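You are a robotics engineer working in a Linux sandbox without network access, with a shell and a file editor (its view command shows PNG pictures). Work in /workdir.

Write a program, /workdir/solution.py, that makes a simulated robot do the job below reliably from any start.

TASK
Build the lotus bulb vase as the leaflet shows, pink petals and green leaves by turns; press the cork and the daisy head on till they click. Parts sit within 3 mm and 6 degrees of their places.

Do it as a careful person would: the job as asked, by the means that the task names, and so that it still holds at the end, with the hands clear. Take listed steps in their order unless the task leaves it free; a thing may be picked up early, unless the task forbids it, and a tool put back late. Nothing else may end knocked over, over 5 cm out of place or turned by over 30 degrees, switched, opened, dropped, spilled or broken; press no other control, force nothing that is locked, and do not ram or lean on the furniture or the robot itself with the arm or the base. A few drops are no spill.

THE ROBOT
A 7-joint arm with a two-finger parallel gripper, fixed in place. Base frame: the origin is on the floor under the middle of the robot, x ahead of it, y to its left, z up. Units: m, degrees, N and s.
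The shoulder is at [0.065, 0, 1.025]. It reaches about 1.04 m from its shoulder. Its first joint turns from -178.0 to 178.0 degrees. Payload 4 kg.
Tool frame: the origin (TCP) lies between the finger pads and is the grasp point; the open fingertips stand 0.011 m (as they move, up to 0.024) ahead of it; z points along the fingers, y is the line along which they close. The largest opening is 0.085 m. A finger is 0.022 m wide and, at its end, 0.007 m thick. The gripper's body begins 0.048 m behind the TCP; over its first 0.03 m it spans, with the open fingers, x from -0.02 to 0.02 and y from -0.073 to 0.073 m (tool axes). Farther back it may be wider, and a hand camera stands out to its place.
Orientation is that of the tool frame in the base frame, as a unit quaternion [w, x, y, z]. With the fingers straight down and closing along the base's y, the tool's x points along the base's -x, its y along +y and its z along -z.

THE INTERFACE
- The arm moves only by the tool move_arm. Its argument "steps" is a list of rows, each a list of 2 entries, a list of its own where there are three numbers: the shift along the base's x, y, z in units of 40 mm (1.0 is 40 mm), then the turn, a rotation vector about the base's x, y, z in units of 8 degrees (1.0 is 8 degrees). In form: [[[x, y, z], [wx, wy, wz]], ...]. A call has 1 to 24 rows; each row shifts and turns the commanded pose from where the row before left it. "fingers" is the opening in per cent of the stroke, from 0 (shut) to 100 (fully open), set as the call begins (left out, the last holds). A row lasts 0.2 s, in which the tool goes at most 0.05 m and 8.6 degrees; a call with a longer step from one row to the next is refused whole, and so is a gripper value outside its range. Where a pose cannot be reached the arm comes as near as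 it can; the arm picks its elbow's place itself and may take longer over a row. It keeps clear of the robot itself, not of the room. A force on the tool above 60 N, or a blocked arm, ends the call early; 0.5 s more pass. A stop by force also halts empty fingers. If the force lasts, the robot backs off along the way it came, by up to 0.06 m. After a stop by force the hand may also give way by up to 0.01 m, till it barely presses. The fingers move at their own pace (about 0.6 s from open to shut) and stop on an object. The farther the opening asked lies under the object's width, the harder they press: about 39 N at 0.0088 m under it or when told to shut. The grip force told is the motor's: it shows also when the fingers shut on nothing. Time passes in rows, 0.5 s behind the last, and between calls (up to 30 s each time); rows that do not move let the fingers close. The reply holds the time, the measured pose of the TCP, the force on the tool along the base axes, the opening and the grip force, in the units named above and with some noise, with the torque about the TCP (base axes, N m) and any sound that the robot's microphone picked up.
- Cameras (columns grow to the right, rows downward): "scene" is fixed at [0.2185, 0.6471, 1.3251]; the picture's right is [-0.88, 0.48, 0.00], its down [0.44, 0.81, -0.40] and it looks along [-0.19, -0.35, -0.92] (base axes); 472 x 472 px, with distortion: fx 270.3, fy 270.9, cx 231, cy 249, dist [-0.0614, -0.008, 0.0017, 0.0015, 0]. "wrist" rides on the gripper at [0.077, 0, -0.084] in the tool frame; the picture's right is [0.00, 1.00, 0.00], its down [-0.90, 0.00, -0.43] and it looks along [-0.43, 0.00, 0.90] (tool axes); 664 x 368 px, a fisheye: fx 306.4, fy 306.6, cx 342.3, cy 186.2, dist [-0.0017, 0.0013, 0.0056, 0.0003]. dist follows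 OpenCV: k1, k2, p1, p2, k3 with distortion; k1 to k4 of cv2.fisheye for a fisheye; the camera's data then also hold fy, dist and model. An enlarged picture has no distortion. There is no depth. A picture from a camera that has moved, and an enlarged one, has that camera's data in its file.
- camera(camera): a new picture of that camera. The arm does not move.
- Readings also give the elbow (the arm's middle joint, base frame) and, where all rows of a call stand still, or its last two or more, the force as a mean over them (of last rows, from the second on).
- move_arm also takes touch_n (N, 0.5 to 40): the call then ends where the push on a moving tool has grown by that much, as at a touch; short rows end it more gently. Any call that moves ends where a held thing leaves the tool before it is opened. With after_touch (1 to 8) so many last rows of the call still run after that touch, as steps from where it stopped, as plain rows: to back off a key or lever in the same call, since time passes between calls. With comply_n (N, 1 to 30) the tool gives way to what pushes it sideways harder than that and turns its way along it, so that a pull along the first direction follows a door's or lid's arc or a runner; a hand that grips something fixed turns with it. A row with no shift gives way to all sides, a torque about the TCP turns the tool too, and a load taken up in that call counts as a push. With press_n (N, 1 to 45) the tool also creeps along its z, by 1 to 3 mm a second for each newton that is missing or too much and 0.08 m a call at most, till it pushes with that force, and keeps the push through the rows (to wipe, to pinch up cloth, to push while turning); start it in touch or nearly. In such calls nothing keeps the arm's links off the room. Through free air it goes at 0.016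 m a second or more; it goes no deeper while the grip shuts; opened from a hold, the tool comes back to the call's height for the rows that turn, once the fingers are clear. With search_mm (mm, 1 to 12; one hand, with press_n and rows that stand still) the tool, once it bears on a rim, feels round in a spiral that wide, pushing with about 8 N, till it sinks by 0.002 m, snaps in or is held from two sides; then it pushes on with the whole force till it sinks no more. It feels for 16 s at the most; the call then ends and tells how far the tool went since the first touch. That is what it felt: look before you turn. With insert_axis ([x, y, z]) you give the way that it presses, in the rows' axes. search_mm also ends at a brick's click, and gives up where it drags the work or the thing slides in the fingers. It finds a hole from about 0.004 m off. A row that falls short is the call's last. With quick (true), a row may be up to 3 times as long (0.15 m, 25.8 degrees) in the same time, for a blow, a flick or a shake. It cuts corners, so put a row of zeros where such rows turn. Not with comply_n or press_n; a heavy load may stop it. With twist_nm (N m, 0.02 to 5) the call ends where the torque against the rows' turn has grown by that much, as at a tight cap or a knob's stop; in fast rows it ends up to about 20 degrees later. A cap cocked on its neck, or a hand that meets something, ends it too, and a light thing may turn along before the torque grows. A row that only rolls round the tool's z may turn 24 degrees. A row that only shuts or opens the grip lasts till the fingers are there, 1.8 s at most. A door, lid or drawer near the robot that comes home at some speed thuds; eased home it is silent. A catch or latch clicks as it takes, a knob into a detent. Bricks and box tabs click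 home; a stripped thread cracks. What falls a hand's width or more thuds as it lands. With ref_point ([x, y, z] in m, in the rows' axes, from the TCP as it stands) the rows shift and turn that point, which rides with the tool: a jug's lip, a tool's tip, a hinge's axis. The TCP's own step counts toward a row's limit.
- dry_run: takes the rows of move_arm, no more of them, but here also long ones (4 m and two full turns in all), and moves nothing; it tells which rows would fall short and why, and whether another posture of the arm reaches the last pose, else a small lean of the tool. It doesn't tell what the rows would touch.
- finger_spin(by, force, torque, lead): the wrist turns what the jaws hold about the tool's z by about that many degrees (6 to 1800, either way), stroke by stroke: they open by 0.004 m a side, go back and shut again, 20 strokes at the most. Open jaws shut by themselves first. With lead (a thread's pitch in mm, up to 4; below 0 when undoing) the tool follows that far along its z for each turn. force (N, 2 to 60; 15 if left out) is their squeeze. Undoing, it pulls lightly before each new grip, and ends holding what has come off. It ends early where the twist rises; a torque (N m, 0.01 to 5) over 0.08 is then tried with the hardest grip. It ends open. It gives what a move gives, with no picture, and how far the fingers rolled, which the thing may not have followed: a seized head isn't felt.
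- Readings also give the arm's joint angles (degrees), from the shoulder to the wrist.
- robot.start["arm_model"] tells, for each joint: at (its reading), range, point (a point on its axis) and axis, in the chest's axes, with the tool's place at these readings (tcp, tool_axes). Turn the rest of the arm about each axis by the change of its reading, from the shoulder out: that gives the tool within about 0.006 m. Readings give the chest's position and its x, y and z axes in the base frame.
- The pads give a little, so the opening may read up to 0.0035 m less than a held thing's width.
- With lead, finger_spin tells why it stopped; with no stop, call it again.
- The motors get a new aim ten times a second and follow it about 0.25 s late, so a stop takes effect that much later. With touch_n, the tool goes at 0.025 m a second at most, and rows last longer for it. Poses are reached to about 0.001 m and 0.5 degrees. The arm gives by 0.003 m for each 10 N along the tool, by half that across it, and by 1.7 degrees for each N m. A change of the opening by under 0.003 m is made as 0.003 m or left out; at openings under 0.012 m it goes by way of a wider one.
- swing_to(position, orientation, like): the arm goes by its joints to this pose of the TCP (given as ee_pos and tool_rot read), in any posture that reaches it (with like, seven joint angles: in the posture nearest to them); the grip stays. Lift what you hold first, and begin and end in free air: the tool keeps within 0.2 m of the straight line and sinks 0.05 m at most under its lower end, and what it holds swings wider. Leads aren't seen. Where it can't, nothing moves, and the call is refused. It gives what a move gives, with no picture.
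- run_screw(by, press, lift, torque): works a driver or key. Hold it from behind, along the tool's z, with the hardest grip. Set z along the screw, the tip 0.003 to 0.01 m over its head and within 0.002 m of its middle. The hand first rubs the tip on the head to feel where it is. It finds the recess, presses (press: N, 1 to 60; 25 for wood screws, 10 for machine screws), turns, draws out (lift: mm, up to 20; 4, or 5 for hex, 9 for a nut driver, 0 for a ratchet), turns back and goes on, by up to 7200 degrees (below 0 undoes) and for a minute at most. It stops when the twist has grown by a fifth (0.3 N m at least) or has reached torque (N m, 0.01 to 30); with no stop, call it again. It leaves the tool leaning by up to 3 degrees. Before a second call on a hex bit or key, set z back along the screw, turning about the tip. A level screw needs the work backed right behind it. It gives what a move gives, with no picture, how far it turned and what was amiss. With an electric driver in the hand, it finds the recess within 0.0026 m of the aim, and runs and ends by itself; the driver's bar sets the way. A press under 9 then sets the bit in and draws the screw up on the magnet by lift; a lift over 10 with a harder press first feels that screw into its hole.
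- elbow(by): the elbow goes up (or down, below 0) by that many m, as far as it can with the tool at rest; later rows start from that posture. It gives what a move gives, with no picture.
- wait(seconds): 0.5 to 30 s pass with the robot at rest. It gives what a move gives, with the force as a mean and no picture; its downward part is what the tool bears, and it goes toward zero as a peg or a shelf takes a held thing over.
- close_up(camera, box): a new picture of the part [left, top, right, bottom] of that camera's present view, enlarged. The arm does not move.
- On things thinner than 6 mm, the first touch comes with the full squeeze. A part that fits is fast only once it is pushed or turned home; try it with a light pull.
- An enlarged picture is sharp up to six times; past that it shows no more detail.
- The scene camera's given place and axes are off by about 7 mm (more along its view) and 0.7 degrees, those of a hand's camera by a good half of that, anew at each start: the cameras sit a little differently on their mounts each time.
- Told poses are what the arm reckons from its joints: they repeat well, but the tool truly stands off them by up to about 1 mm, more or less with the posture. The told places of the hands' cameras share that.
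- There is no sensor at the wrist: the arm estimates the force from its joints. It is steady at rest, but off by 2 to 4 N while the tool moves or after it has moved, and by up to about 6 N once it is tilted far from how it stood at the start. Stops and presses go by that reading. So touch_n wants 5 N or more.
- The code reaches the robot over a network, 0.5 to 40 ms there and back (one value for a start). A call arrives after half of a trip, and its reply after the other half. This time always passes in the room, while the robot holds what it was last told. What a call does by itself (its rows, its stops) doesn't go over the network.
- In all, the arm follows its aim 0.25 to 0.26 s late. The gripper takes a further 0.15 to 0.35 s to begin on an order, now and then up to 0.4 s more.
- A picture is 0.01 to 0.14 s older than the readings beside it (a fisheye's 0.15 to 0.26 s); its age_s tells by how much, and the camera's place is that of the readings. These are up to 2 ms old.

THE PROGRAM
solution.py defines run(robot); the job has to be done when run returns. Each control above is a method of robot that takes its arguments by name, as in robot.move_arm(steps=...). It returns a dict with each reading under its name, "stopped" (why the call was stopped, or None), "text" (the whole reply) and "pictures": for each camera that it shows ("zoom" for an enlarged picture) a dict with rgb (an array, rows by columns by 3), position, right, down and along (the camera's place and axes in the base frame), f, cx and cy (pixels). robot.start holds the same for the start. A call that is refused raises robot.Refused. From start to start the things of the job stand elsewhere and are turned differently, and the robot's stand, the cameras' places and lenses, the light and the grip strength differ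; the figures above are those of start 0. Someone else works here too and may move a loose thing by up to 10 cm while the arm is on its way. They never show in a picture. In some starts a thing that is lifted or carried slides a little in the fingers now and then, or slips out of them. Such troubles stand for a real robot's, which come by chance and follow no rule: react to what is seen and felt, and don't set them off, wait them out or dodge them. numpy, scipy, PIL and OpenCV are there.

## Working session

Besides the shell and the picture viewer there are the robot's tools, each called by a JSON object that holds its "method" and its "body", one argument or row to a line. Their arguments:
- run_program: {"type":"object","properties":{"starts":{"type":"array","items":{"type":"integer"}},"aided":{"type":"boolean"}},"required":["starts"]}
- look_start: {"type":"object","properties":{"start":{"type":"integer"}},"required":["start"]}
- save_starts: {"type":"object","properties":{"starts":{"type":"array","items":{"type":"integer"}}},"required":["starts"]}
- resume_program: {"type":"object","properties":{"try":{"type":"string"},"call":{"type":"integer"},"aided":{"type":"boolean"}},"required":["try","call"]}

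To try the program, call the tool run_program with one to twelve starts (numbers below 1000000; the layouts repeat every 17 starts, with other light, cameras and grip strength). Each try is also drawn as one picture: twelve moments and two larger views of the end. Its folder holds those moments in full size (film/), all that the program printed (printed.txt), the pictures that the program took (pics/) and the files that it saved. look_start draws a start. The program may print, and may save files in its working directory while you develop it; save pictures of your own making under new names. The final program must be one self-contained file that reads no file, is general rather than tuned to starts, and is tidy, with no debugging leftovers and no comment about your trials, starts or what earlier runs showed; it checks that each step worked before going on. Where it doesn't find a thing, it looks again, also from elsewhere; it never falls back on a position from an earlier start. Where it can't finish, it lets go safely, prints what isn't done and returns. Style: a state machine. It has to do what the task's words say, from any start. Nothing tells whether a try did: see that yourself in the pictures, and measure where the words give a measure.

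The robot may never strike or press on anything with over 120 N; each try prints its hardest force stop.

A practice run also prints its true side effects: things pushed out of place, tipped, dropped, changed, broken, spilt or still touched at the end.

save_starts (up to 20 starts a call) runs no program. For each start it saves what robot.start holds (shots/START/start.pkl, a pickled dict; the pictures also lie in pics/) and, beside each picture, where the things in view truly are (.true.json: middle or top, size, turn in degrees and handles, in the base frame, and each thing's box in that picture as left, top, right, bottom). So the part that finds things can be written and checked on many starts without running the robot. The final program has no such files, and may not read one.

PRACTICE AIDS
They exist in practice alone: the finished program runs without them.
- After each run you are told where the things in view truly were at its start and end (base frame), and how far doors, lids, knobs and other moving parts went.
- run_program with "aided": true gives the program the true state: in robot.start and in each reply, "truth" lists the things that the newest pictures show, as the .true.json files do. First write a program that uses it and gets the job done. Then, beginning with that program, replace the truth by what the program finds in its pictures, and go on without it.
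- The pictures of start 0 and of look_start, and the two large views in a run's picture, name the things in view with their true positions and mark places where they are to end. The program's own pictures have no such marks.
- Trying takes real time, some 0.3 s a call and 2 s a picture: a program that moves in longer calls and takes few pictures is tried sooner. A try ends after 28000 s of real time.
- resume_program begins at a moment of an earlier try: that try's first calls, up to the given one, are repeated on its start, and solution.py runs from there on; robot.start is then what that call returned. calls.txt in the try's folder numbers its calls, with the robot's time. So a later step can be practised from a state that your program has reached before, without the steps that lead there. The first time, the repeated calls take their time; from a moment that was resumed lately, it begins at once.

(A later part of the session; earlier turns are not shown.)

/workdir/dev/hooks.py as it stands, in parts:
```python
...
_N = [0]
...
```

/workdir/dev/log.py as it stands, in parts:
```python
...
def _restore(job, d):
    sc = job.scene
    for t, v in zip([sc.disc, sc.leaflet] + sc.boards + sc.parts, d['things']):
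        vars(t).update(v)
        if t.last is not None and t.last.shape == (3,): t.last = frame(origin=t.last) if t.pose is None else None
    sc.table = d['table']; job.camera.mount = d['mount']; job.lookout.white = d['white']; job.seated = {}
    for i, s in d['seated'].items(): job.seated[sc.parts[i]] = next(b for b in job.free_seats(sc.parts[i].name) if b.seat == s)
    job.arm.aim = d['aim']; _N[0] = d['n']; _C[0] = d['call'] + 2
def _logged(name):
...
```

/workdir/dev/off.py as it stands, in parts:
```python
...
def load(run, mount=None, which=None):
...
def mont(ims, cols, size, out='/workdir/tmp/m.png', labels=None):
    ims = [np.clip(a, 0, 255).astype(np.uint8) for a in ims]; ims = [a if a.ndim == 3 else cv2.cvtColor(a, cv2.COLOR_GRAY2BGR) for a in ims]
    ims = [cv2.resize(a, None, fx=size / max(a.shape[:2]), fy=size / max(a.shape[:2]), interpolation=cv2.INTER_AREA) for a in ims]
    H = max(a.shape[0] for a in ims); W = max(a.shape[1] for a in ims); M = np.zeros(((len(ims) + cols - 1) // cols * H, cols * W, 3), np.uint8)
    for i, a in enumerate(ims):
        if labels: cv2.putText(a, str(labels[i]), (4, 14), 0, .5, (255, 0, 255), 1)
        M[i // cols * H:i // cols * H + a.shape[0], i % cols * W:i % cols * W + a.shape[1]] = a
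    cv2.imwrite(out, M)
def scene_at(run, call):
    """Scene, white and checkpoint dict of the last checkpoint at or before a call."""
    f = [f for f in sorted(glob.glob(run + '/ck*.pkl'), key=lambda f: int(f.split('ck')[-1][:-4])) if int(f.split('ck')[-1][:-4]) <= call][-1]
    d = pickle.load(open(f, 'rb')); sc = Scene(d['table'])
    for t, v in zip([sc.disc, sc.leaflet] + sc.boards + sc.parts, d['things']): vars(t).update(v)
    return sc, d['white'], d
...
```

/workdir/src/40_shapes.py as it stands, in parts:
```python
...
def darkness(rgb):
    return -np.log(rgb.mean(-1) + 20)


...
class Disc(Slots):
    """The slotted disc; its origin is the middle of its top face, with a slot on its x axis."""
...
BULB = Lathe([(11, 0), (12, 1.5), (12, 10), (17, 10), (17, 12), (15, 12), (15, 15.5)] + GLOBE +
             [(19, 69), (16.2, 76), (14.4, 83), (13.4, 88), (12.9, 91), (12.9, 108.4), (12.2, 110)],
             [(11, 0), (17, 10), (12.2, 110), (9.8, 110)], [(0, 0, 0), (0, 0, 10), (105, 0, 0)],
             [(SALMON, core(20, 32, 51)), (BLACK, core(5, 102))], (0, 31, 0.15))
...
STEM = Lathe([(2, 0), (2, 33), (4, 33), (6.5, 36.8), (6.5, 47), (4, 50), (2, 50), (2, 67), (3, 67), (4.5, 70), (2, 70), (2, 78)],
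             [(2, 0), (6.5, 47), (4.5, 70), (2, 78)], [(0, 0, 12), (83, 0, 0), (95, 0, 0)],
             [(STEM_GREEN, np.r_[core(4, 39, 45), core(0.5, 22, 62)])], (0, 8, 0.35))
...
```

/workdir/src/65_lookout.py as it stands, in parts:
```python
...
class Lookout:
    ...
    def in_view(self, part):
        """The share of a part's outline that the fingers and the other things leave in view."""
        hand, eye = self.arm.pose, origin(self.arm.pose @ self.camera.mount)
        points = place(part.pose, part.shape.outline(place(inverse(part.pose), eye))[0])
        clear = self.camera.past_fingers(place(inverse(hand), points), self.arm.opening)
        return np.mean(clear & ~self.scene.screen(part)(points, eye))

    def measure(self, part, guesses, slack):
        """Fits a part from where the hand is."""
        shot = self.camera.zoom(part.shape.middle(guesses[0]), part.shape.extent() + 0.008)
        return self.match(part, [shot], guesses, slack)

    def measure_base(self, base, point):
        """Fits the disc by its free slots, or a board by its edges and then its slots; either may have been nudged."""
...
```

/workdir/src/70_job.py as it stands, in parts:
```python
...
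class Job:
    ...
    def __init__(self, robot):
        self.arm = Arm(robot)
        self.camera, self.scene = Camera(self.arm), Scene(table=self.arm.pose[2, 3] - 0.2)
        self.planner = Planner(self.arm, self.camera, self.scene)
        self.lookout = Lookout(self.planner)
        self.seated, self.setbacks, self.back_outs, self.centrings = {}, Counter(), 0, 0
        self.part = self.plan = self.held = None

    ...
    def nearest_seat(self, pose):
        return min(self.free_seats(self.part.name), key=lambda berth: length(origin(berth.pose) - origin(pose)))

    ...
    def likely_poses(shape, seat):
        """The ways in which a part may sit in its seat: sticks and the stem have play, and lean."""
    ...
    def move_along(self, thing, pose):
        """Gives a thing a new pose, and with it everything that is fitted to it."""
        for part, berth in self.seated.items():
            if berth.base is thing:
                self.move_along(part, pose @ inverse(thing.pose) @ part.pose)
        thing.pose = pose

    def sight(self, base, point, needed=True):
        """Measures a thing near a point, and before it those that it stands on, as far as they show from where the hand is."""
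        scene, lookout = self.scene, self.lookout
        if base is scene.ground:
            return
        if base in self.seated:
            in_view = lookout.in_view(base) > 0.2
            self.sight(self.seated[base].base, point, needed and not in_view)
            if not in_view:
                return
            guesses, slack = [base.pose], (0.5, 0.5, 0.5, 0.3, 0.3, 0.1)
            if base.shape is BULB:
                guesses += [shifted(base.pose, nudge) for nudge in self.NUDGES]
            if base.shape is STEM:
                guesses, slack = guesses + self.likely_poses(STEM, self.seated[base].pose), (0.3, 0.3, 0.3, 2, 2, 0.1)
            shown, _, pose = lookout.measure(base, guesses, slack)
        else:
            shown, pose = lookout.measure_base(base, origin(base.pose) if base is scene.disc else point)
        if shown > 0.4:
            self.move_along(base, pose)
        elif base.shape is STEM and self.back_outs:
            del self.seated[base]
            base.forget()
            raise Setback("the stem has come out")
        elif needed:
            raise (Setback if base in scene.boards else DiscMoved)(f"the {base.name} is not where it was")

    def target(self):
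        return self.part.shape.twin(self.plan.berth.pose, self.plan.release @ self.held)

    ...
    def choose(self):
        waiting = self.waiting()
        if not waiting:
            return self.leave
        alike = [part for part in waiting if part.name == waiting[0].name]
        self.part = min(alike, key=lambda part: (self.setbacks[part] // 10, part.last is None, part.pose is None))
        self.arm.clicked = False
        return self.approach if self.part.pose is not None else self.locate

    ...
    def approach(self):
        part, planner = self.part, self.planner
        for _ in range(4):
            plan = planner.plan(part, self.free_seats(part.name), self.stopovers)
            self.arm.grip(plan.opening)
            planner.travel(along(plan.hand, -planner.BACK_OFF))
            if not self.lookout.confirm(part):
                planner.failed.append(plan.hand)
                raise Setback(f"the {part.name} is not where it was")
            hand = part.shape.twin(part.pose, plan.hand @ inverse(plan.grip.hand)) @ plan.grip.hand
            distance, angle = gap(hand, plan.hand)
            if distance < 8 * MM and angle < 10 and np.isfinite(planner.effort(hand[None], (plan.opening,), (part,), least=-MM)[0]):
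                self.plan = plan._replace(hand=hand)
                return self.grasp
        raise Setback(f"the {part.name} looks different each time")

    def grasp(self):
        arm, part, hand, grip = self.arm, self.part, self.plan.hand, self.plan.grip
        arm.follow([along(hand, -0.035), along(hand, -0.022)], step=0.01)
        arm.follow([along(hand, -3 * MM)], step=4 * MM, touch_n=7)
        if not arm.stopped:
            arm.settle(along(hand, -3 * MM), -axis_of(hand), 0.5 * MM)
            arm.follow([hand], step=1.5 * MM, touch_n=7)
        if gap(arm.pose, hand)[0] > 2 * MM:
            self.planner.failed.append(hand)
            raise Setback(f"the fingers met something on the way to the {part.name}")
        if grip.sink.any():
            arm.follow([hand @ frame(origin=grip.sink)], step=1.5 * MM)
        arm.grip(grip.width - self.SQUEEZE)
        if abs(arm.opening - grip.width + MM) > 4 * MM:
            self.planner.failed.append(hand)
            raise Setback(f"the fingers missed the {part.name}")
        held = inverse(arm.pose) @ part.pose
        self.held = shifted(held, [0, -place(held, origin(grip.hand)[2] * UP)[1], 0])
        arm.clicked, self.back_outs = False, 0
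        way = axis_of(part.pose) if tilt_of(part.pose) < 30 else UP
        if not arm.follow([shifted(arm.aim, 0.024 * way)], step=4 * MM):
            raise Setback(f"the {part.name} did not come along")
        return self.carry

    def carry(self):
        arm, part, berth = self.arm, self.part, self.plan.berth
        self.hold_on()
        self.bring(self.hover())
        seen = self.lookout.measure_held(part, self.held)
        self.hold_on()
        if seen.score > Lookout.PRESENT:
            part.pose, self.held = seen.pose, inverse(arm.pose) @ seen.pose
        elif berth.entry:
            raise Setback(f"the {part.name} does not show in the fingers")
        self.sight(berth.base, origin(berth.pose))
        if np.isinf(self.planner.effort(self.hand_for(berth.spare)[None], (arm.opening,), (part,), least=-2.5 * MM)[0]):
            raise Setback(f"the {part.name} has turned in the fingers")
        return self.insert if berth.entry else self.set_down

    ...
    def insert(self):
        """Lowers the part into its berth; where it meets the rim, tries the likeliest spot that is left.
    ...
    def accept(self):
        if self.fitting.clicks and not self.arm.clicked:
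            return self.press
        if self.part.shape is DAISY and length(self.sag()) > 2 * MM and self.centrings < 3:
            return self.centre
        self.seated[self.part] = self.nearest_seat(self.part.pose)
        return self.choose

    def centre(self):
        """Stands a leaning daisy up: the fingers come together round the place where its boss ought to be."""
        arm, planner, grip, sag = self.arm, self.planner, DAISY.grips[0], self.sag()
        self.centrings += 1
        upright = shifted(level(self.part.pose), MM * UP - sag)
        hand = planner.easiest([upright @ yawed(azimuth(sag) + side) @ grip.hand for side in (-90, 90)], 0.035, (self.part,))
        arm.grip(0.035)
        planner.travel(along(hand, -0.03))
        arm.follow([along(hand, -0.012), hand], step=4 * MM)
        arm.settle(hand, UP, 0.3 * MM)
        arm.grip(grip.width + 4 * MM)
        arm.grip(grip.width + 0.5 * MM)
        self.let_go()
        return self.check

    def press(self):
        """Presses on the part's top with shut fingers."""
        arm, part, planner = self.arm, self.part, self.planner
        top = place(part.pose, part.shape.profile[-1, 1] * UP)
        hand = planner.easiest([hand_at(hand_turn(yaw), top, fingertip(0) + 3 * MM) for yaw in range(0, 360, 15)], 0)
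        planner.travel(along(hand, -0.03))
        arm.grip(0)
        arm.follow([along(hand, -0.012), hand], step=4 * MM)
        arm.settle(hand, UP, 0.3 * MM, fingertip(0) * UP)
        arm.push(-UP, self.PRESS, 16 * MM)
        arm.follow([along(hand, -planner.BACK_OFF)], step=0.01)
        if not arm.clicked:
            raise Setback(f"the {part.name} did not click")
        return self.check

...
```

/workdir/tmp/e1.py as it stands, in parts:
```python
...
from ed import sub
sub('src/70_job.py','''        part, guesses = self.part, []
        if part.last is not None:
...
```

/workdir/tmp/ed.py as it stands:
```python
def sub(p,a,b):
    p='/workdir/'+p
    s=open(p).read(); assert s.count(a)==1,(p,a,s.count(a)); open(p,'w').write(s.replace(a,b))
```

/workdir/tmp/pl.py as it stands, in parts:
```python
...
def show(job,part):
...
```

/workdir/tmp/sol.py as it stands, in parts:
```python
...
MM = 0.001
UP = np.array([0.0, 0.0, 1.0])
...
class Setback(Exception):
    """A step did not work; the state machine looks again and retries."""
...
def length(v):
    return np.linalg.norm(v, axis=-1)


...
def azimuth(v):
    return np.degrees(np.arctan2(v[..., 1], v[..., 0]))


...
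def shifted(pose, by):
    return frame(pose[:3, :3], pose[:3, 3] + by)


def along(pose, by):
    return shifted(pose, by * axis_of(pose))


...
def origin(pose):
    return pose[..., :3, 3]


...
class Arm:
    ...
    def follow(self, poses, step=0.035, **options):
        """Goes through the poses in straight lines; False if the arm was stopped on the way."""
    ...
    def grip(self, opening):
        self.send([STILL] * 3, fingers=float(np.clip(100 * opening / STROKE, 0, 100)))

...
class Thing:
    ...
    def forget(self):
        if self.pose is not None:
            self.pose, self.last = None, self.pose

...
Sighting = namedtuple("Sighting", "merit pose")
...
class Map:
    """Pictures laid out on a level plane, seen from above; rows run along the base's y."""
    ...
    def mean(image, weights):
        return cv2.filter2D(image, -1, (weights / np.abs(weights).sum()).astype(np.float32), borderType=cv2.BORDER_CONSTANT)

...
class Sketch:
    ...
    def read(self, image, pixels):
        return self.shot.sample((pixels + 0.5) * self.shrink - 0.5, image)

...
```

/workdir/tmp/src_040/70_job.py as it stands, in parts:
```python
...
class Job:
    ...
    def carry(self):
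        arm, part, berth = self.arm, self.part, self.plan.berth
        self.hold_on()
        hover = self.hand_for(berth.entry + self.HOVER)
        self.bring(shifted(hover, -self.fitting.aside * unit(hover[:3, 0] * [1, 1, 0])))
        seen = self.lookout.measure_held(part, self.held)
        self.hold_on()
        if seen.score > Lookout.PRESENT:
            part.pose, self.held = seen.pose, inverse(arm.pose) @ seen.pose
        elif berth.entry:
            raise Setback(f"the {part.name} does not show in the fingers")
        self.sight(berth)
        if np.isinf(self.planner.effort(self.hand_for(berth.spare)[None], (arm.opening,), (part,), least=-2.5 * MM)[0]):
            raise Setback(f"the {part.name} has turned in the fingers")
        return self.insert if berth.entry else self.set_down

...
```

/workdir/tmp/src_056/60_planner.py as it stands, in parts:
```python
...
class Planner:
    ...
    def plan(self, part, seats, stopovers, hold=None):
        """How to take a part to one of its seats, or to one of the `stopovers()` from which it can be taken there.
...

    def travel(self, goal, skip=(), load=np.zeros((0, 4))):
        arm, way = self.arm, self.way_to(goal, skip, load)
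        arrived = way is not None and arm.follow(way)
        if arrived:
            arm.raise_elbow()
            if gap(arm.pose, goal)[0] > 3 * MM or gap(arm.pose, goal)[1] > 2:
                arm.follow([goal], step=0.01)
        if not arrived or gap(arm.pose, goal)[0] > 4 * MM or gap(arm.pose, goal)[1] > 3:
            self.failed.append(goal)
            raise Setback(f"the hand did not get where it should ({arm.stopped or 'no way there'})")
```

View /workdir/runs/057_start91/film.png

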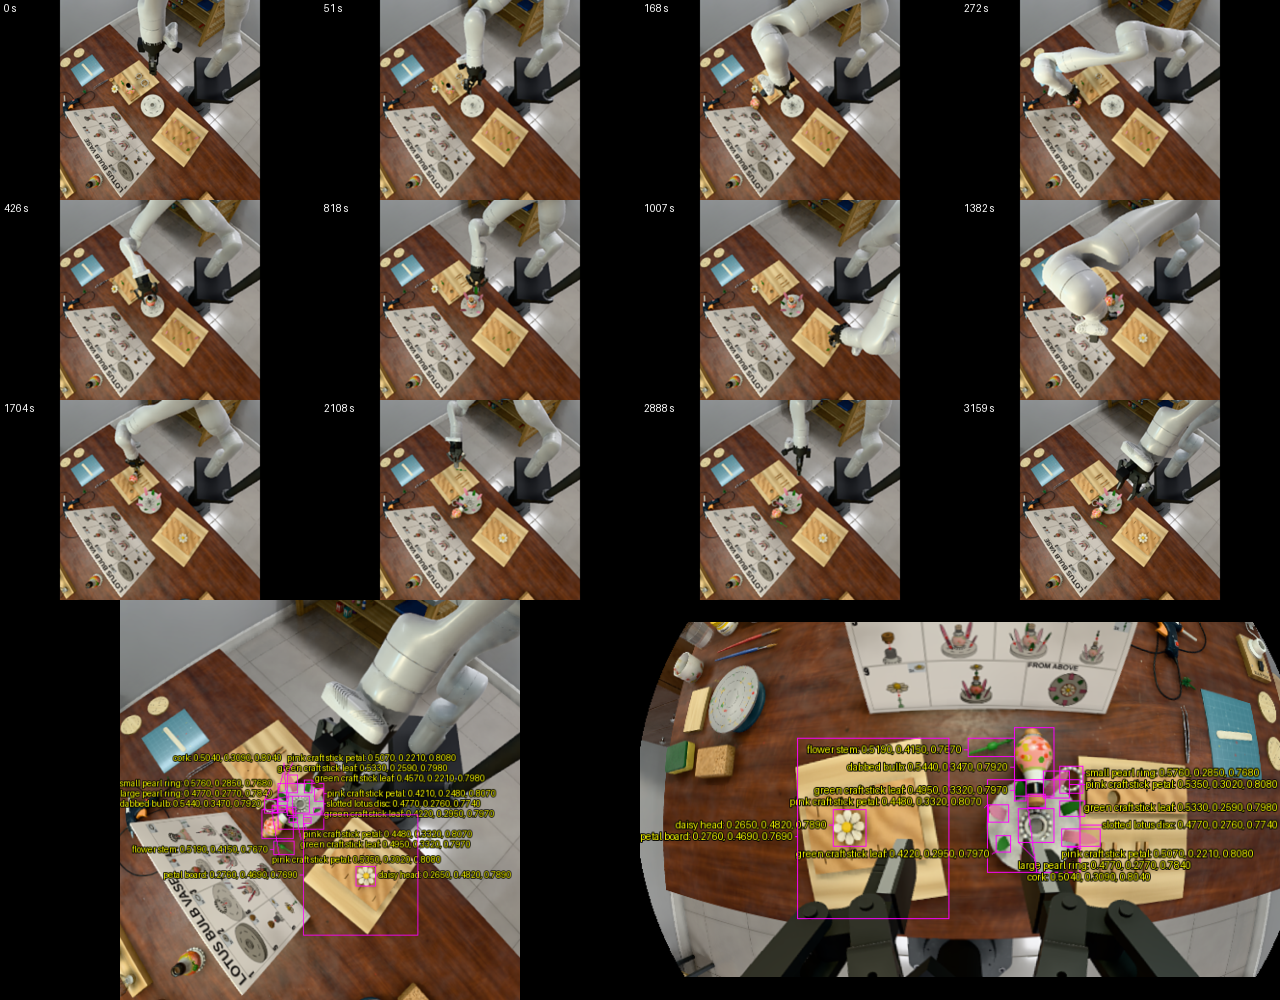

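```bash
cd /workdir && cp -r src tmp/src_057 && python3 - <<'E'
import sys; sys.path.insert(0,'tmp')
from ed import sub
sub('src/60_planner.py','''    def travel(self, goal, skip=(), load=np.zeros((0, 4))):
''','''    def set_fingers(self, opening):
        """Gives the empty fingers an opening, after drawing them back from whatever they would meet or pinch."""
        arm = self.arm
        hands = np.array([along(arm.aim, -back) for back in (0, 0.015, 0.03, 0.045)])
        gaps = np.min([self.scene.gaps(hands, width) for width in (opening, (opening + arm.opening) / 2)], (0, 2))
        clearest = np.argmax(np.minimum(gaps, 6 * MM))
        if clearest:
            arm.follow([hands[clearest]], step=0.01)
        arm.grip(opening)

    def travel(self, goal, skip=(), load=np.zeros((0, 4))):
''')
p='src/70_job.py'
sub(p,'''            self.arm.grip(plan.opening)
''','''            planner.set_fingers(plan.opening)
''')
sub(p,'''        arm.grip(0.035)
''','''        planner.set_fingers(0.035)
''')
sub(p,'''        arm.grip(0)
        self.planner.travel(shifted(start, 0.015 * UP))''','''        self.planner.set_fingers(0)
        self.planner.travel(shifted(start, 0.015 * UP))''')
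s=open(p).read()
a=s.index('    def sight(self'); b=s.index('    def target(self')
s=s[:a]+'''    def unseat(self, part):
        """Takes a part, and all that was fitted to it, off the list of what is done."""
        for other in [other for other, berth in self.seated.items() if berth.base is part]:
            self.unseat(other)
        del self.seated[part]
        part.forget()

    def measure_seated(self, part):
        guesses, slack = [part.pose], (0.5, 0.5, 0.5, 0.3, 0.3, 0.1)
        if part.shape is BULB:
            guesses += [shifted(part.pose, nudge) for nudge in self.NUDGES]
        if part.shape is STEM:
            guesses, slack = guesses + self.likely_poses(STEM, self.seated[part].pose), (0.3, 0.3, 0.3, 2, 2, 0.1)
        seen = self.lookout.measure(part, guesses, slack)
        return Sighting(seen.merit, seen.pose)

    def sight(self, berth):
        """Measures the things that carry a berth from the lowest up, as far as they are in view; the highest has to show."""
        stack, missing = [berth.base] * (berth.base is not self.scene.ground), []
        while stack and stack[0] in self.seated:
            stack.insert(0, self.seated[stack[0]].base)
        for base in stack:
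            if base not in self.seated:
                seen = self.lookout.measure_base(base, origin(base.pose if base is self.scene.disc else berth.pose))
            elif self.lookout.in_view(base) > 0.2:
                seen = self.measure_seated(base)
            else:
                continue
            missing = [] if seen.merit > 0.4 else missing + [base]
            if not missing:
                self.move_along(base, seen.pose)
        if missing and missing[0] in self.seated and self.back_outs:
            self.unseat(missing[0])
            raise Setback(f"the {missing[0].name} has come out")
        if missing:
            raise (Setback if missing[0] in self.scene.boards else DiscMoved)(f"the {missing[0].name} is not where it was")

'''+s[b:]
s=s.replace('self.sight(berth.base, origin(berth.pose))','self.sight(berth)')
open(p,'w').write(s)
sub(p,'''        self.seated, self.setbacks, self.back_outs, self.centrings = {}, Counter(), 0, 0
''','''        self.seated, self.once_seated = {}, set()
        self.setbacks, self.back_outs, self.centrings = Counter(), 0, 0
''')
sub(p,'''        self.arm.clicked = False
        return self.approach if''','''        self.arm.clicked = self.part in self.once_seated
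        return self.approach if''')
sub(p,'''        self.seated[self.part] = self.nearest_seat(self.part.pose)
''','''        self.seated[self.part] = self.nearest_seat(self.part.pose)
        self.once_seated.add(self.part)
''')
E
grep -n "sight(" src/*.py dev/*.py; cat ck.sh; cat dev/drop.py; grep -n "" runs/057_start91/log.txt | sed -n 632,655p | cut -c1-200; ls runs/057_start91/ck*.pkl | tail -22 | tr '\n' ' '
```

```text
src/70_job.py:113:    def sight(self, berth):
src/70_job.py:248:        self.sight(berth)
src/70_job.py:351:            self.sight(berth)
dev/t_probe.py:25:    self.sight(self.scene.disc)
#!/bin/bash
# ck.sh MORE RUN:CALL [RUN:CALL...] [extra dev .py files] -> solution.py that restores the matching checkpoint and stops after MORE parts
cd /workdir; echo "MORE = $1; CHECKPOINTS = []" > tmp/ck.py; shift; extra=""
for a in "$@"; do case $a in *.py) extra="$extra $a";; *) echo "CHECKPOINTS.append('$(base64 -w0 runs/${a%:*}/ck$(printf %03d ${a#*:}).pkl)')" >> tmp/ck.py;; esac; done
./build.sh dev/hooks.py dev/log.py tmp/ck.py $extra

# ---- injected drops
import random
_rng = random.Random(); _when = {}; _done = set()
_send0 = Arm.send
def _send(self, rows, **o):
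    j = _J[0]
    if j and j.held is not None and j.part.name in DROP and j.part not in _done and o.get('touch_n', 9) == 9 and 'fingers' not in o and j.holding():
        if not _when: _rng.seed(int(abs(origin(j.scene.disc.pose)).sum() * 1e7))
        n = _when.setdefault(j.part, _rng.randint(8, 34))
        if n >= len(rows): _when[j.part] -= len(rows)
        else:
            _done.add(j.part)
            if n: _send0(self, rows[:n])
            L('   DROP at', np.round(j.part.shape.middle(self.pose @ j.held) * 1000))
            _send0(self, (rows[n:] + [STILL] * 4)[:4], fingers=min(100., 100 * (self.opening + .012) / STROKE))
            _send0(self, [STILL] * 3, fingers=100 * (j.plan.grip.width - j.SQUEEZE) / STROKE)
            self.stopped = None if self.opening > j.plan.grip.width - .004 else 'injected'; return
    _send0(self, rows, **o)
Arm.send = _send
_give0 = Job.give_up
def _give(self):
    _give0(self)
    if not isinstance(self.part.shape, Stick): return self.leave
    print('GAVE UP', self.part.name, _C[0]); self.part.pose = self.part.pose if self.part.pose is not None else self.part.last
    self.seated[self.part] = self.free_seats(self.part.name)[0]._replace(base=self.scene.ground); return self.choose
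Job.give_up = _give
_rec0 = Job.recover
def _rec(self, state, trouble):
    self.setbacks[self.part] += 1 + 10 * isinstance(trouble, Lost)
    import io, contextlib
    if not isinstance(trouble, Setback): return _rec0(self, state, trouble)
    with contextlib.redirect_stdout(io.StringIO()): return _rec0(self, state, trouble)
Job.recover = _rec
632:     #656 9 {'touch_n': 9} z960.7 F [-0.2, -1.6, 1.0] w12.8 38.2 |  | 
633:       at [ 0.4  0.2 19.9] aim [0. 0.]
634:     #657 8 {'touch_n': 9} z960.7 F [-1.5, 1.0, 1.0] w12.8 38.5 |  | 
635:       at [-0.4 -0.5 19.9] aim [0. 0.]
636:     #658 8 {'touch_n': 9} z960.7 F [-0.6, 0.2, 0.6] w12.8 38.0 |  | 
637:       at [-0.3 -0.1 19.9] aim [0. 0.]
638:     #659 8 {'touch_n': 9} z960.9 F [-1.7, -1.1, 1.7] w12.8 38.1 |  | 
639:       at [-0.2 -0.1 20.1] aim [0. 0.]
640:     #660 23 {'touch_n': 5} z941.0 F [-0.5, -0.7, 5.2] w12.8 38.7 |  | 
641:       at [0.2 0.3 0.2] aim [0. 0.]
642:RELEASE stem #660 cpu 141
643:   short 0.18
644:CHECK stem #663 cpu 141
645:   measure bulb 0.64/0.74 [-0.09  0.23 -0.13] mm [-0.1 -0.   0. ] deg shot 120
646:   measure cork 0.80/0.96 [ 0.23 -0.02 -0.11] mm [ 0.  0. -0.] deg shot 121
647:   measure stem 0.64/0.83 [-0.07  0.23  0.3 ] mm [-0.3 -0.4 -0. ] deg shot 122
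648:   off [-0.07  0.23  0.3 ] mm [-0.3 -0.4 -0. ] deg
649:CHOOSE stem #668 cpu 142
650:APPROACH daisy #668 cpu 142
651:RECOVER daisy #668 cpu 148 there is no way to move the daisy
652:DRAG daisy #668 cpu 148
653:     #669 3 {'fingers': 0.0} z983.9 F [-2.5, -1.4, 1.9] w0.0 40.5 |  | 
654:     #670 24 {} z977.1 F [-2.7, 0.3, -0.3] w0.0 40.1 | stopped in row 10: the held thing left the tool | 
655:RECOVER daisy #670 cpu 152 the hand did not get where it should (stopped in row 10: the held thing left the tool; the commanded pose is now the measured one)
runs/057_start91/ck136.pkl runs/057_start91/ck1433.pkl runs/057_start91/ck147.pkl runs/057_start91/ck233.pkl runs/057_start91/ck263.pkl runs/057_start91/ck321.pkl runs/057_start91/ck345.pkl runs/057_start91/ck375.pkl runs/057_start91/ck405.pkl runs/057_start91/ck438.pkl runs/057_start91/ck544.pkl runs/057_start91/ck575.pkl runs/057_start91/ck607.pkl runs/057_start91/ck636.pkl runs/057_start91/ck668.pkl runs/057_start91/ck673.pkl runs/057_start91/ck683.pkl runs/057_start91/ck693.pkl runs/057_start91/ck713.pkl runs/057_start91/ck756.pkl runs/057_start91/ck902.pkl runs/057_start91/ck983.pkl 
```

```bash
cd /workdir && python3 - <<'E'
import sys; sys.path.insert(0,'tmp')
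from ed import sub
sub('src/70_job.py','''        arm.clicked, self.back_outs = False, 0
''','''        arm.clicked, self.back_outs = False, 0
        self.once_seated.discard(part)
''')
sub('dev/log.py',"    job.arm.aim = d['aim']; _N[0]","    job.once_seated = set(job.seated); job.arm.aim = d['aim']; _N[0]")
E
./ck.sh 1 057_start91:668 057_start91:713; head -3 runs/057_start91/calls.txt | cut -c1-200; sed -n '668,670p;713,714p' runs/057_start91/calls.txt | cut -c1-160
```

```text
1 7.7 s swing_to
2 9.4 s move_arm
3 10.4 s wait
668 1143.0 s close_up
669 1155.0 s move_arm
670 1157.8 s move_arm
713 1277.6 s close_up
714 1297.1 s move_arm
```

{"method": "resume_program", "body": {
  "try": "057_start91",
  "call": 668
}}

```text
start 91: the program ran to its end; ended at 1287 s after 72 calls; force stops 0; side effects: none; picture: runs/058_start91/film.png
truly, at the start (base frame, m): slotted lotus disc middle [0.461, 0.296, 0.774], turned -49.0 degrees; pink craft stick petal middle [0.193, 0.478, 0.812], turned 55.0 degrees; green craft stick leaf middle [0.274, 0.422, 0.801], turned 55.0 degrees; pink craft stick petal middle [0.28, 0.515, 0.812], turned 55.0 degrees; green craft stick leaf middle [0.232, 0.451, 0.801], turned 55.0 degrees; pink craft stick petal middle [0.316, 0.393, 0.812], turned 55.0 degrees; green craft stick leaf middle [0.237, 0.545, 0.801], turned 55.0 degrees; pink craft stick petal middle [0.362, 0.458, 0.812], turned 55.0 degrees; green craft stick leaf middle [0.319, 0.488, 0.801], turned 55.0 degrees; large pearl ring middle [0.527, 0.141, 0.779], turned -46.0 degrees; dabbed bulb middle [0.607, 0.21, 0.825], turned -46.0 degrees; small pearl ring middle [0.575, 0.09, 0.778], turned -46.0 degrees; flower stem middle [0.666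, 0.17, 0.807], turned -46.0 degrees; cork middle [0.761, 0.136, 0.779], turned 72.0 degrees; daisy head middle [0.73, 0.198, 0.775], turned -53.0 degrees; trimmings board middle [0.604, 0.125, 0.77], turned -46.0 degrees
truly, at the end (base frame, m): slotted lotus disc middle [0.461, 0.296, 0.774], turned -49.0 degrees; pink craft stick petal middle [0.414, 0.254, 0.807], turned -49.0 degrees; green craft stick leaf middle [0.519, 0.292, 0.797], turned -94.0 degrees; pink craft stick petal middle [0.502, 0.249, 0.807], turned 41.0 degrees; green craft stick leaf middle [0.403, 0.3, 0.797], turned 86.0 degrees; pink craft stick petal middle [0.419, 0.343, 0.807], turned 41.0 degrees; green craft stick leaf middle [0.456, 0.238, 0.797], turned -4.0 degrees; pink craft stick petal middle [0.508, 0.338, 0.807], turned -49.0 degrees; green craft stick leaf middle [0.465, 0.354, 0.797], turned 176.0 degrees; large pearl ring middle [0.461, 0.297, 0.784], turned -27.0 degrees; dabbed bulb middle [0.461, 0.296, 0.833], turned 174.0 degrees; small pearl ring middle [0.461, 0.296, 0.857], turned 88.0 degrees; flower stem middle [0.461, 0.296, 0.921], turned -16.0 degrees; cork middle [0.461, 0.296, 0.889], turned -164.0 degrees; daisy head middle [0.461, 0.296, 0.963], turned -49.0 degrees; lotus leaflet middle [0.635, 0.53, 0.893], turned -44.0 degrees
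670 Setback: there is no way to move the daisy
The vase is built.
calls 740 shots 136 cpu 46
```

{"method": "resume_program", "body": {
  "try": "057_start91",
  "call": 713
}}

```text
start 91: the program ran to its end; ended at 2334 s after 546 calls; force stops 0; side effects: none; picture: runs/059_start91/film.png
truly, at the start (base frame, m): slotted lotus disc middle [0.461, 0.296, 0.774], turned -49.0 degrees; pink craft stick petal middle [0.193, 0.478, 0.812], turned 55.0 degrees; green craft stick leaf middle [0.274, 0.422, 0.801], turned 55.0 degrees; pink craft stick petal middle [0.28, 0.515, 0.812], turned 55.0 degrees; green craft stick leaf middle [0.232, 0.451, 0.801], turned 55.0 degrees; pink craft stick petal middle [0.316, 0.393, 0.812], turned 55.0 degrees; green craft stick leaf middle [0.237, 0.545, 0.801], turned 55.0 degrees; pink craft stick petal middle [0.362, 0.458, 0.812], turned 55.0 degrees; green craft stick leaf middle [0.319, 0.488, 0.801], turned 55.0 degrees; large pearl ring middle [0.527, 0.141, 0.779], turned -46.0 degrees; dabbed bulb middle [0.607, 0.21, 0.825], turned -46.0 degrees; small pearl ring middle [0.575, 0.09, 0.778], turned -46.0 degrees; flower stem middle [0.666, 0.17, 0.807], turned -46.0 degrees; cork middle [0.761, 0.136, 0.779], turned 72.0 degrees; daisy head middle [0.73, 0.198, 0.775], turned -53.0 degrees; trimmings board middle [0.604, 0.125, 0.77], turned -46.0 degrees
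truly, at the end (base frame, m): slotted lotus disc middle [0.511, 0.248, 0.774], turned -62.0 degrees; pink craft stick petal middle [0.456, 0.218, 0.807], turned -62.0 degrees; green craft stick leaf middle [0.567, 0.231, 0.797], turned -107.0 degrees; pink craft stick petal middle [0.541, 0.192, 0.807], turned 28.0 degrees; green craft stick leaf middle [0.455, 0.264, 0.797], turned 73.0 degrees; pink craft stick petal middle [0.483, 0.304, 0.808], turned 27.0 degrees; green craft stick leaf middle [0.495, 0.192, 0.797], turned -17.0 degrees; pink craft stick petal middle [0.567, 0.278, 0.807], turned -62.0 degrees; green craft stick leaf middle [0.527, 0.304, 0.798], turned 164.0 degrees; large pearl ring middle [0.511, 0.248, 0.784], turned -51.0 degrees; dabbed bulb middle [0.606, 0.305, 0.789], turned -131.0 degrees; small pearl ring middle [0.847, 0.286, 0.763], turned -174.0 degrees; flower stem middle [0.658, 0.275, 0.767], turned -79.0 degrees; cork middle [0.645, 0.265, 0.782], turned -134.0 degrees; daisy head middle [0.268, 0.476, 0.789], turned -15.0 degrees; lotus leaflet middle [0.635, 0.53, 0.893], turned -44.0 degrees
733 Setback: the bulb is not where it was
747 Setback: the bulb has come out
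845 Setback: the bulb does not sit as it should
879 Setback: the hand did not get where it should (no way there)
920 Setback: the bulb does not sit as it should
958 Setback: the bulb does not sit as it should
1001 Setback: the bulb does not sit as it should
1043 Setback: the bulb does not sit as it should
1121 Setback: the bulb does not sit as it should
1145 Setback: there is no way to move the bulb
1145 Setback: there is no way to drag the bulb
1167 Setback: there is no way to move the bulb
1167 Setback: there is no way to drag the bulb
1189 Setback: there is no way to move the bulb
1189 Setback: there is no way to drag the bulb
1211 Setback: there is no way to move the bulb
1211 Setback: there is no way to drag the bulb
1233 Setback: there is no way to move the bulb
1233 Setback: there is no way to drag the bulb
1255 Setback: there is no way to move the bulb
Not done: bulb, small ring, cork, stem, daisy.
calls 1259 shots 261 cpu 247
```

```bash
cd /workdir && cat runs/059_start91/log.txt | grep -v "{} z\|     #" | cut -c1-215 | sed -n 1,75p; ls runs/059_start91/*.jpg | head -50 | xargs -n1 basename | tr '\n' ' '
```

```text
CHOOSE  #715 cpu 1
APPROACH daisy #715 cpu 1
   plan w17 cost 0.00 lean 1->0 roll 23->34 final ('stem', 0) [ 0.  0. 36.] pitch 0 open 31 cpu 1
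   confirm daisy True 0.94/0.78 [728.5 194.6 770.9] tilt 0.0 moved [0.3 0.3 0. ] shot 132
GRASP daisy #719 cpu 2
CARRY daisy #724 cpu 2
   measure daisy 0.67/0.71 [-0.04  0.25 -0.04] mm [0.2 0.1 0. ] deg shot 134
   measure bulb 0.12/0.14 [-0.22 -1.49  0.02] mm [ 0.  0. -0.] deg shot 136
   measure cork 0.16/0.17 [0.02 0.   0.01] mm [ 0. -0. -0.] deg shot 137
   measure stem 0.14/0.18 [ 0.07 -0.24 -0.3 ] mm [  4.5  -0.2 119.9] deg shot 138
RECOVER daisy #733 cpu 5 the bulb is not where it was
   short 21.81
FIND_DISC daisy #733 cpu 5
BACK_OUT daisy #737 cpu 6
   plan w17 cost 0.00 lean -1->0 roll 5->5 final ('stem', 0) [ 0.3 -0.1 35.6] pitch 0 open 17 cpu 6
CARRY daisy #738 cpu 6
   measure daisy 0.73/0.72 [-0.07  0.03 -0.04] mm [-0.   0.1 -0. ] deg shot 142
   measure bulb 0.00/0.00 [-0. -0.  0.] mm [ 0. -0.  0.] deg shot 144
   measure cork 0.00/0.00 [ 0. -0.  0.] mm [ 0. -0. -0.] deg shot 145
   measure stem 0.00/0.14 [ 0.02 -0.25 -0.3 ] mm [  2.   -3.1 120. ] deg shot 146
RECOVER daisy #747 cpu 8 the bulb has come out
BACK_OUT daisy #747 cpu 8
   plan w17 cost 0.00 lean -1->0 roll 8->8 final ('table', None) [ 0.3 -0.2 35.6] pitch 0 open 17 cpu 12
CARRY daisy #748 cpu 12
   measure daisy 0.66/0.72 [-0.02  0.04 -0.05] mm [ 0.2 -0.1 -0. ] deg shot 148
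SET_DOWN daisy #753 cpu 14
RELEASE daisy #755 cpu 14
   short -0.13
CHOOSE daisy #758 cpu 14
LOCATE bulb #758 cpu 14
   study bulb False 0.12/0.09 [553.  364.9 826.3] axis az 176 tilt 14.4 x tilt 104.4 sunk 18.4 from [557. 358. 833.] shots [149, 150, 151] cpu 21
   study bulb True 0.73/0.60 [494.6 278.3 812.8] axis az -16 tilt 106.3 x tilt 163.7 sunk -26.0 from [488. 277. 786.] shots [153, 154, 155] cpu 29
   study bulb True 0.78/0.49 [494.5 278.4 813.2] axis az -16 tilt 106.4 x tilt 163.6 sunk -26.4 from [495. 278. 813.] shots [156, 157, 158] cpu 38
CHOOSE bulb #791 cpu 38
APPROACH bulb #791 cpu 38
   plan w60 cost 3.76 lean 19->20 roll -70->97 final ('table', None) [-9.   0.  36.3] pitch 120 open 74 cpu 40
   confirm bulb True 0.71/0.63 [494.8 278.5 813.2] tilt 106.2 moved [0.4 0.1 0. ] shot 159
GRASP bulb #795 cpu 41
CARRY bulb #801 cpu 41
   measure bulb 0.77/0.61 [ 4.86 -0.61  1.01] mm [-1.4 -6.8  0.6] deg shot 161
SET_DOWN bulb #807 cpu 43
RELEASE bulb #808 cpu 43
   short -0.41
APPROACH bulb #811 cpu 43
   plan w60 cost 1.73 lean 65->40 roll -144->58 final ('disc', 0) [ 3.5  0.  45.6] pitch 40 open 74 cpu 43
   confirm bulb True 0.76/0.43 [593.1  16.9 793.7] tilt 105.0 moved [-1.6 -4.7 -0. ] shot 162
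GRASP bulb #817 cpu 44
CARRY bulb #822 cpu 44
   measure bulb 0.66/0.74 [ 3.98 -0.69  0.06] mm [-0.8 -5.9  0.6] deg shot 164
INSERT bulb #830 cpu 49
       at [-0.2  0.8 10.6] aim [-0.  0.]
       at [-0.2  0.6 11.1] aim [-0.  0.]
       at [-0.1  0.7 12.3] aim [-0.  0.]
       at [-0.5  0.2 11.8] aim [-0.  0.]
       at [-0.4  0.3 10.8] aim [-0.  0.]
       at [-0.4  0.6 12.2] aim [-0.  0.]
       at [-0.3  0.9 12.3] aim [-0.  0.]
       at [-0.1  0.3 11.9] aim [-0.  0.]
       at [ 0.1 -0.1 -4.2] aim [-0. -0.]
RELEASE bulb #839 cpu 49
   short -4.22
CHECK bulb #842 cpu 49
   measure bulb 0.04/0.16 [-0.01  0.25  6.02] mm [ 0.4  0.2 -0. ] deg shot 167
RECOVER bulb #845 cpu 50 the bulb does not sit as it should
STAND_BACK bulb #845 cpu 50
LOCATE bulb #848 cpu 50
   study bulb True 0.54/0.73 [625.9 275.2 788.6] axis az -46 tilt 95.3 x tilt 174.7 sunk 7.4 from [557. 358. 833.] shots [168, 169, 170] cpu 56
   study bulb True 0.77/0.52 [626.5 275.3 788.3] axis az -46 tilt 95.1 x tilt 174.9 sunk 7.8 from [626. 275. 789.] shots [171, 172, 173] cpu 62
CHOOSE bulb #868 cpu 62
APPROACH bulb #868 cpu 62
   plan w60 cost 3.25 lean 15->15 roll -76->-86 final ('table', None) [-10.2   0.   39.7] pitch 100 open 74 cpu 64
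   confirm bulb True 0.83/0.70 [626.8 275.  788. ] tilt 94.8 moved [ 0.3 -0.3 -0.3] shot 174
GRASP bulb #873 cpu 64
CARRY bulb #879 cpu 64
RECOVER bulb #879 cpu 67 the hand did not get where it should (no way there)
o132_c_daisy.jpg o134_daisy.jpg o136_bulb.jpg o137_cork.jpg o138_stem.jpg o142_daisy.jpg o144_bulb.jpg o145_cork.jpg o146_stem.jpg o148_daisy.jpg o149_s_bulb.jpg o150_s_bulb.jpg o151_s_bulb.jpg o153_s_bulb.jpg o154_s_bulb.jpg o155_s_bulb.jpg o156_s_bulb.jpg o157_s_bulb.jpg o158_s_bulb.jpg o159_c_bulb.jpg o161_bulb.jpg o162_c_bulb.jpg o164_bulb.jpg o167_bulb.jpg o168_s_bulb.jpg o169_s_bulb.jpg o170_s_bulb.jpg o171_s_bulb.jpg o172_s_bulb.jpg o173_s_bulb.jpg o174_c_bulb.jpg o176_bulb.jpg o177_c_bulb.jpg o179_bulb.jpg o182_bulb.jpg o183_s_bulb.jpg o184_s_bulb.jpg o185_s_bulb.jpg o186_c_bulb.jpg o188_bulb.jpg o191_bulb.jpg o192_s_bulb.jpg o193_s_bulb.jpg o194_s_bulb.jpg o195_c_bulb.jpg o197_bulb.jpg o200_bulb.jpg o201_s_bulb.jpg o202_s_bulb.jpg o203_s_bulb.jpg 
```

```bash
cd /workdir && cat > tmp/r91.py <<'E'
import sys; sys.path.insert(0,'dev')
from off import *
run='runs/059_start91'
sc,white,d=scene_at('runs/057_start91',713)
s=load(run,which=[139])[139]; middle=origin(sc.disc.pose); print(middle, s.fisheye)
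above = Map([s], middle, .2, MM)
down, right = np.gradient(cv2.GaussianBlur(darkness(above.rgb), (0, 0), 1.0))
edges = (right + 1j * down) ** 2 / (right ** 2 + down ** 2 + 0.02 ** 2) * cv2.erode(above.seen, np.ones((9, 9)))
stencil = above.stencil(Disc.RADIUS + 3 * MM)
ring = np.exp(-0.5 * ((length(stencil) - Disc.RADIUS) / MM) ** 2 + 2j * np.radians(azimuth(stencil)))
m=above.mean(edges.real, ring.real) + above.mean(edges.imag, ring.imag)
print(m.max(), above.points.reshape(-1,3)[m.argmax()], m[170:230,170:230].max())
mont([s.rgb[:,:,::-1], above.rgb[:,:,::-1], m*400+100],3,560)
E
python3 tmp/r91.py
```

```text
[0.46 0.3  0.78] True
0.38558128 [0.56 0.36 0.78] 0.37402886
```

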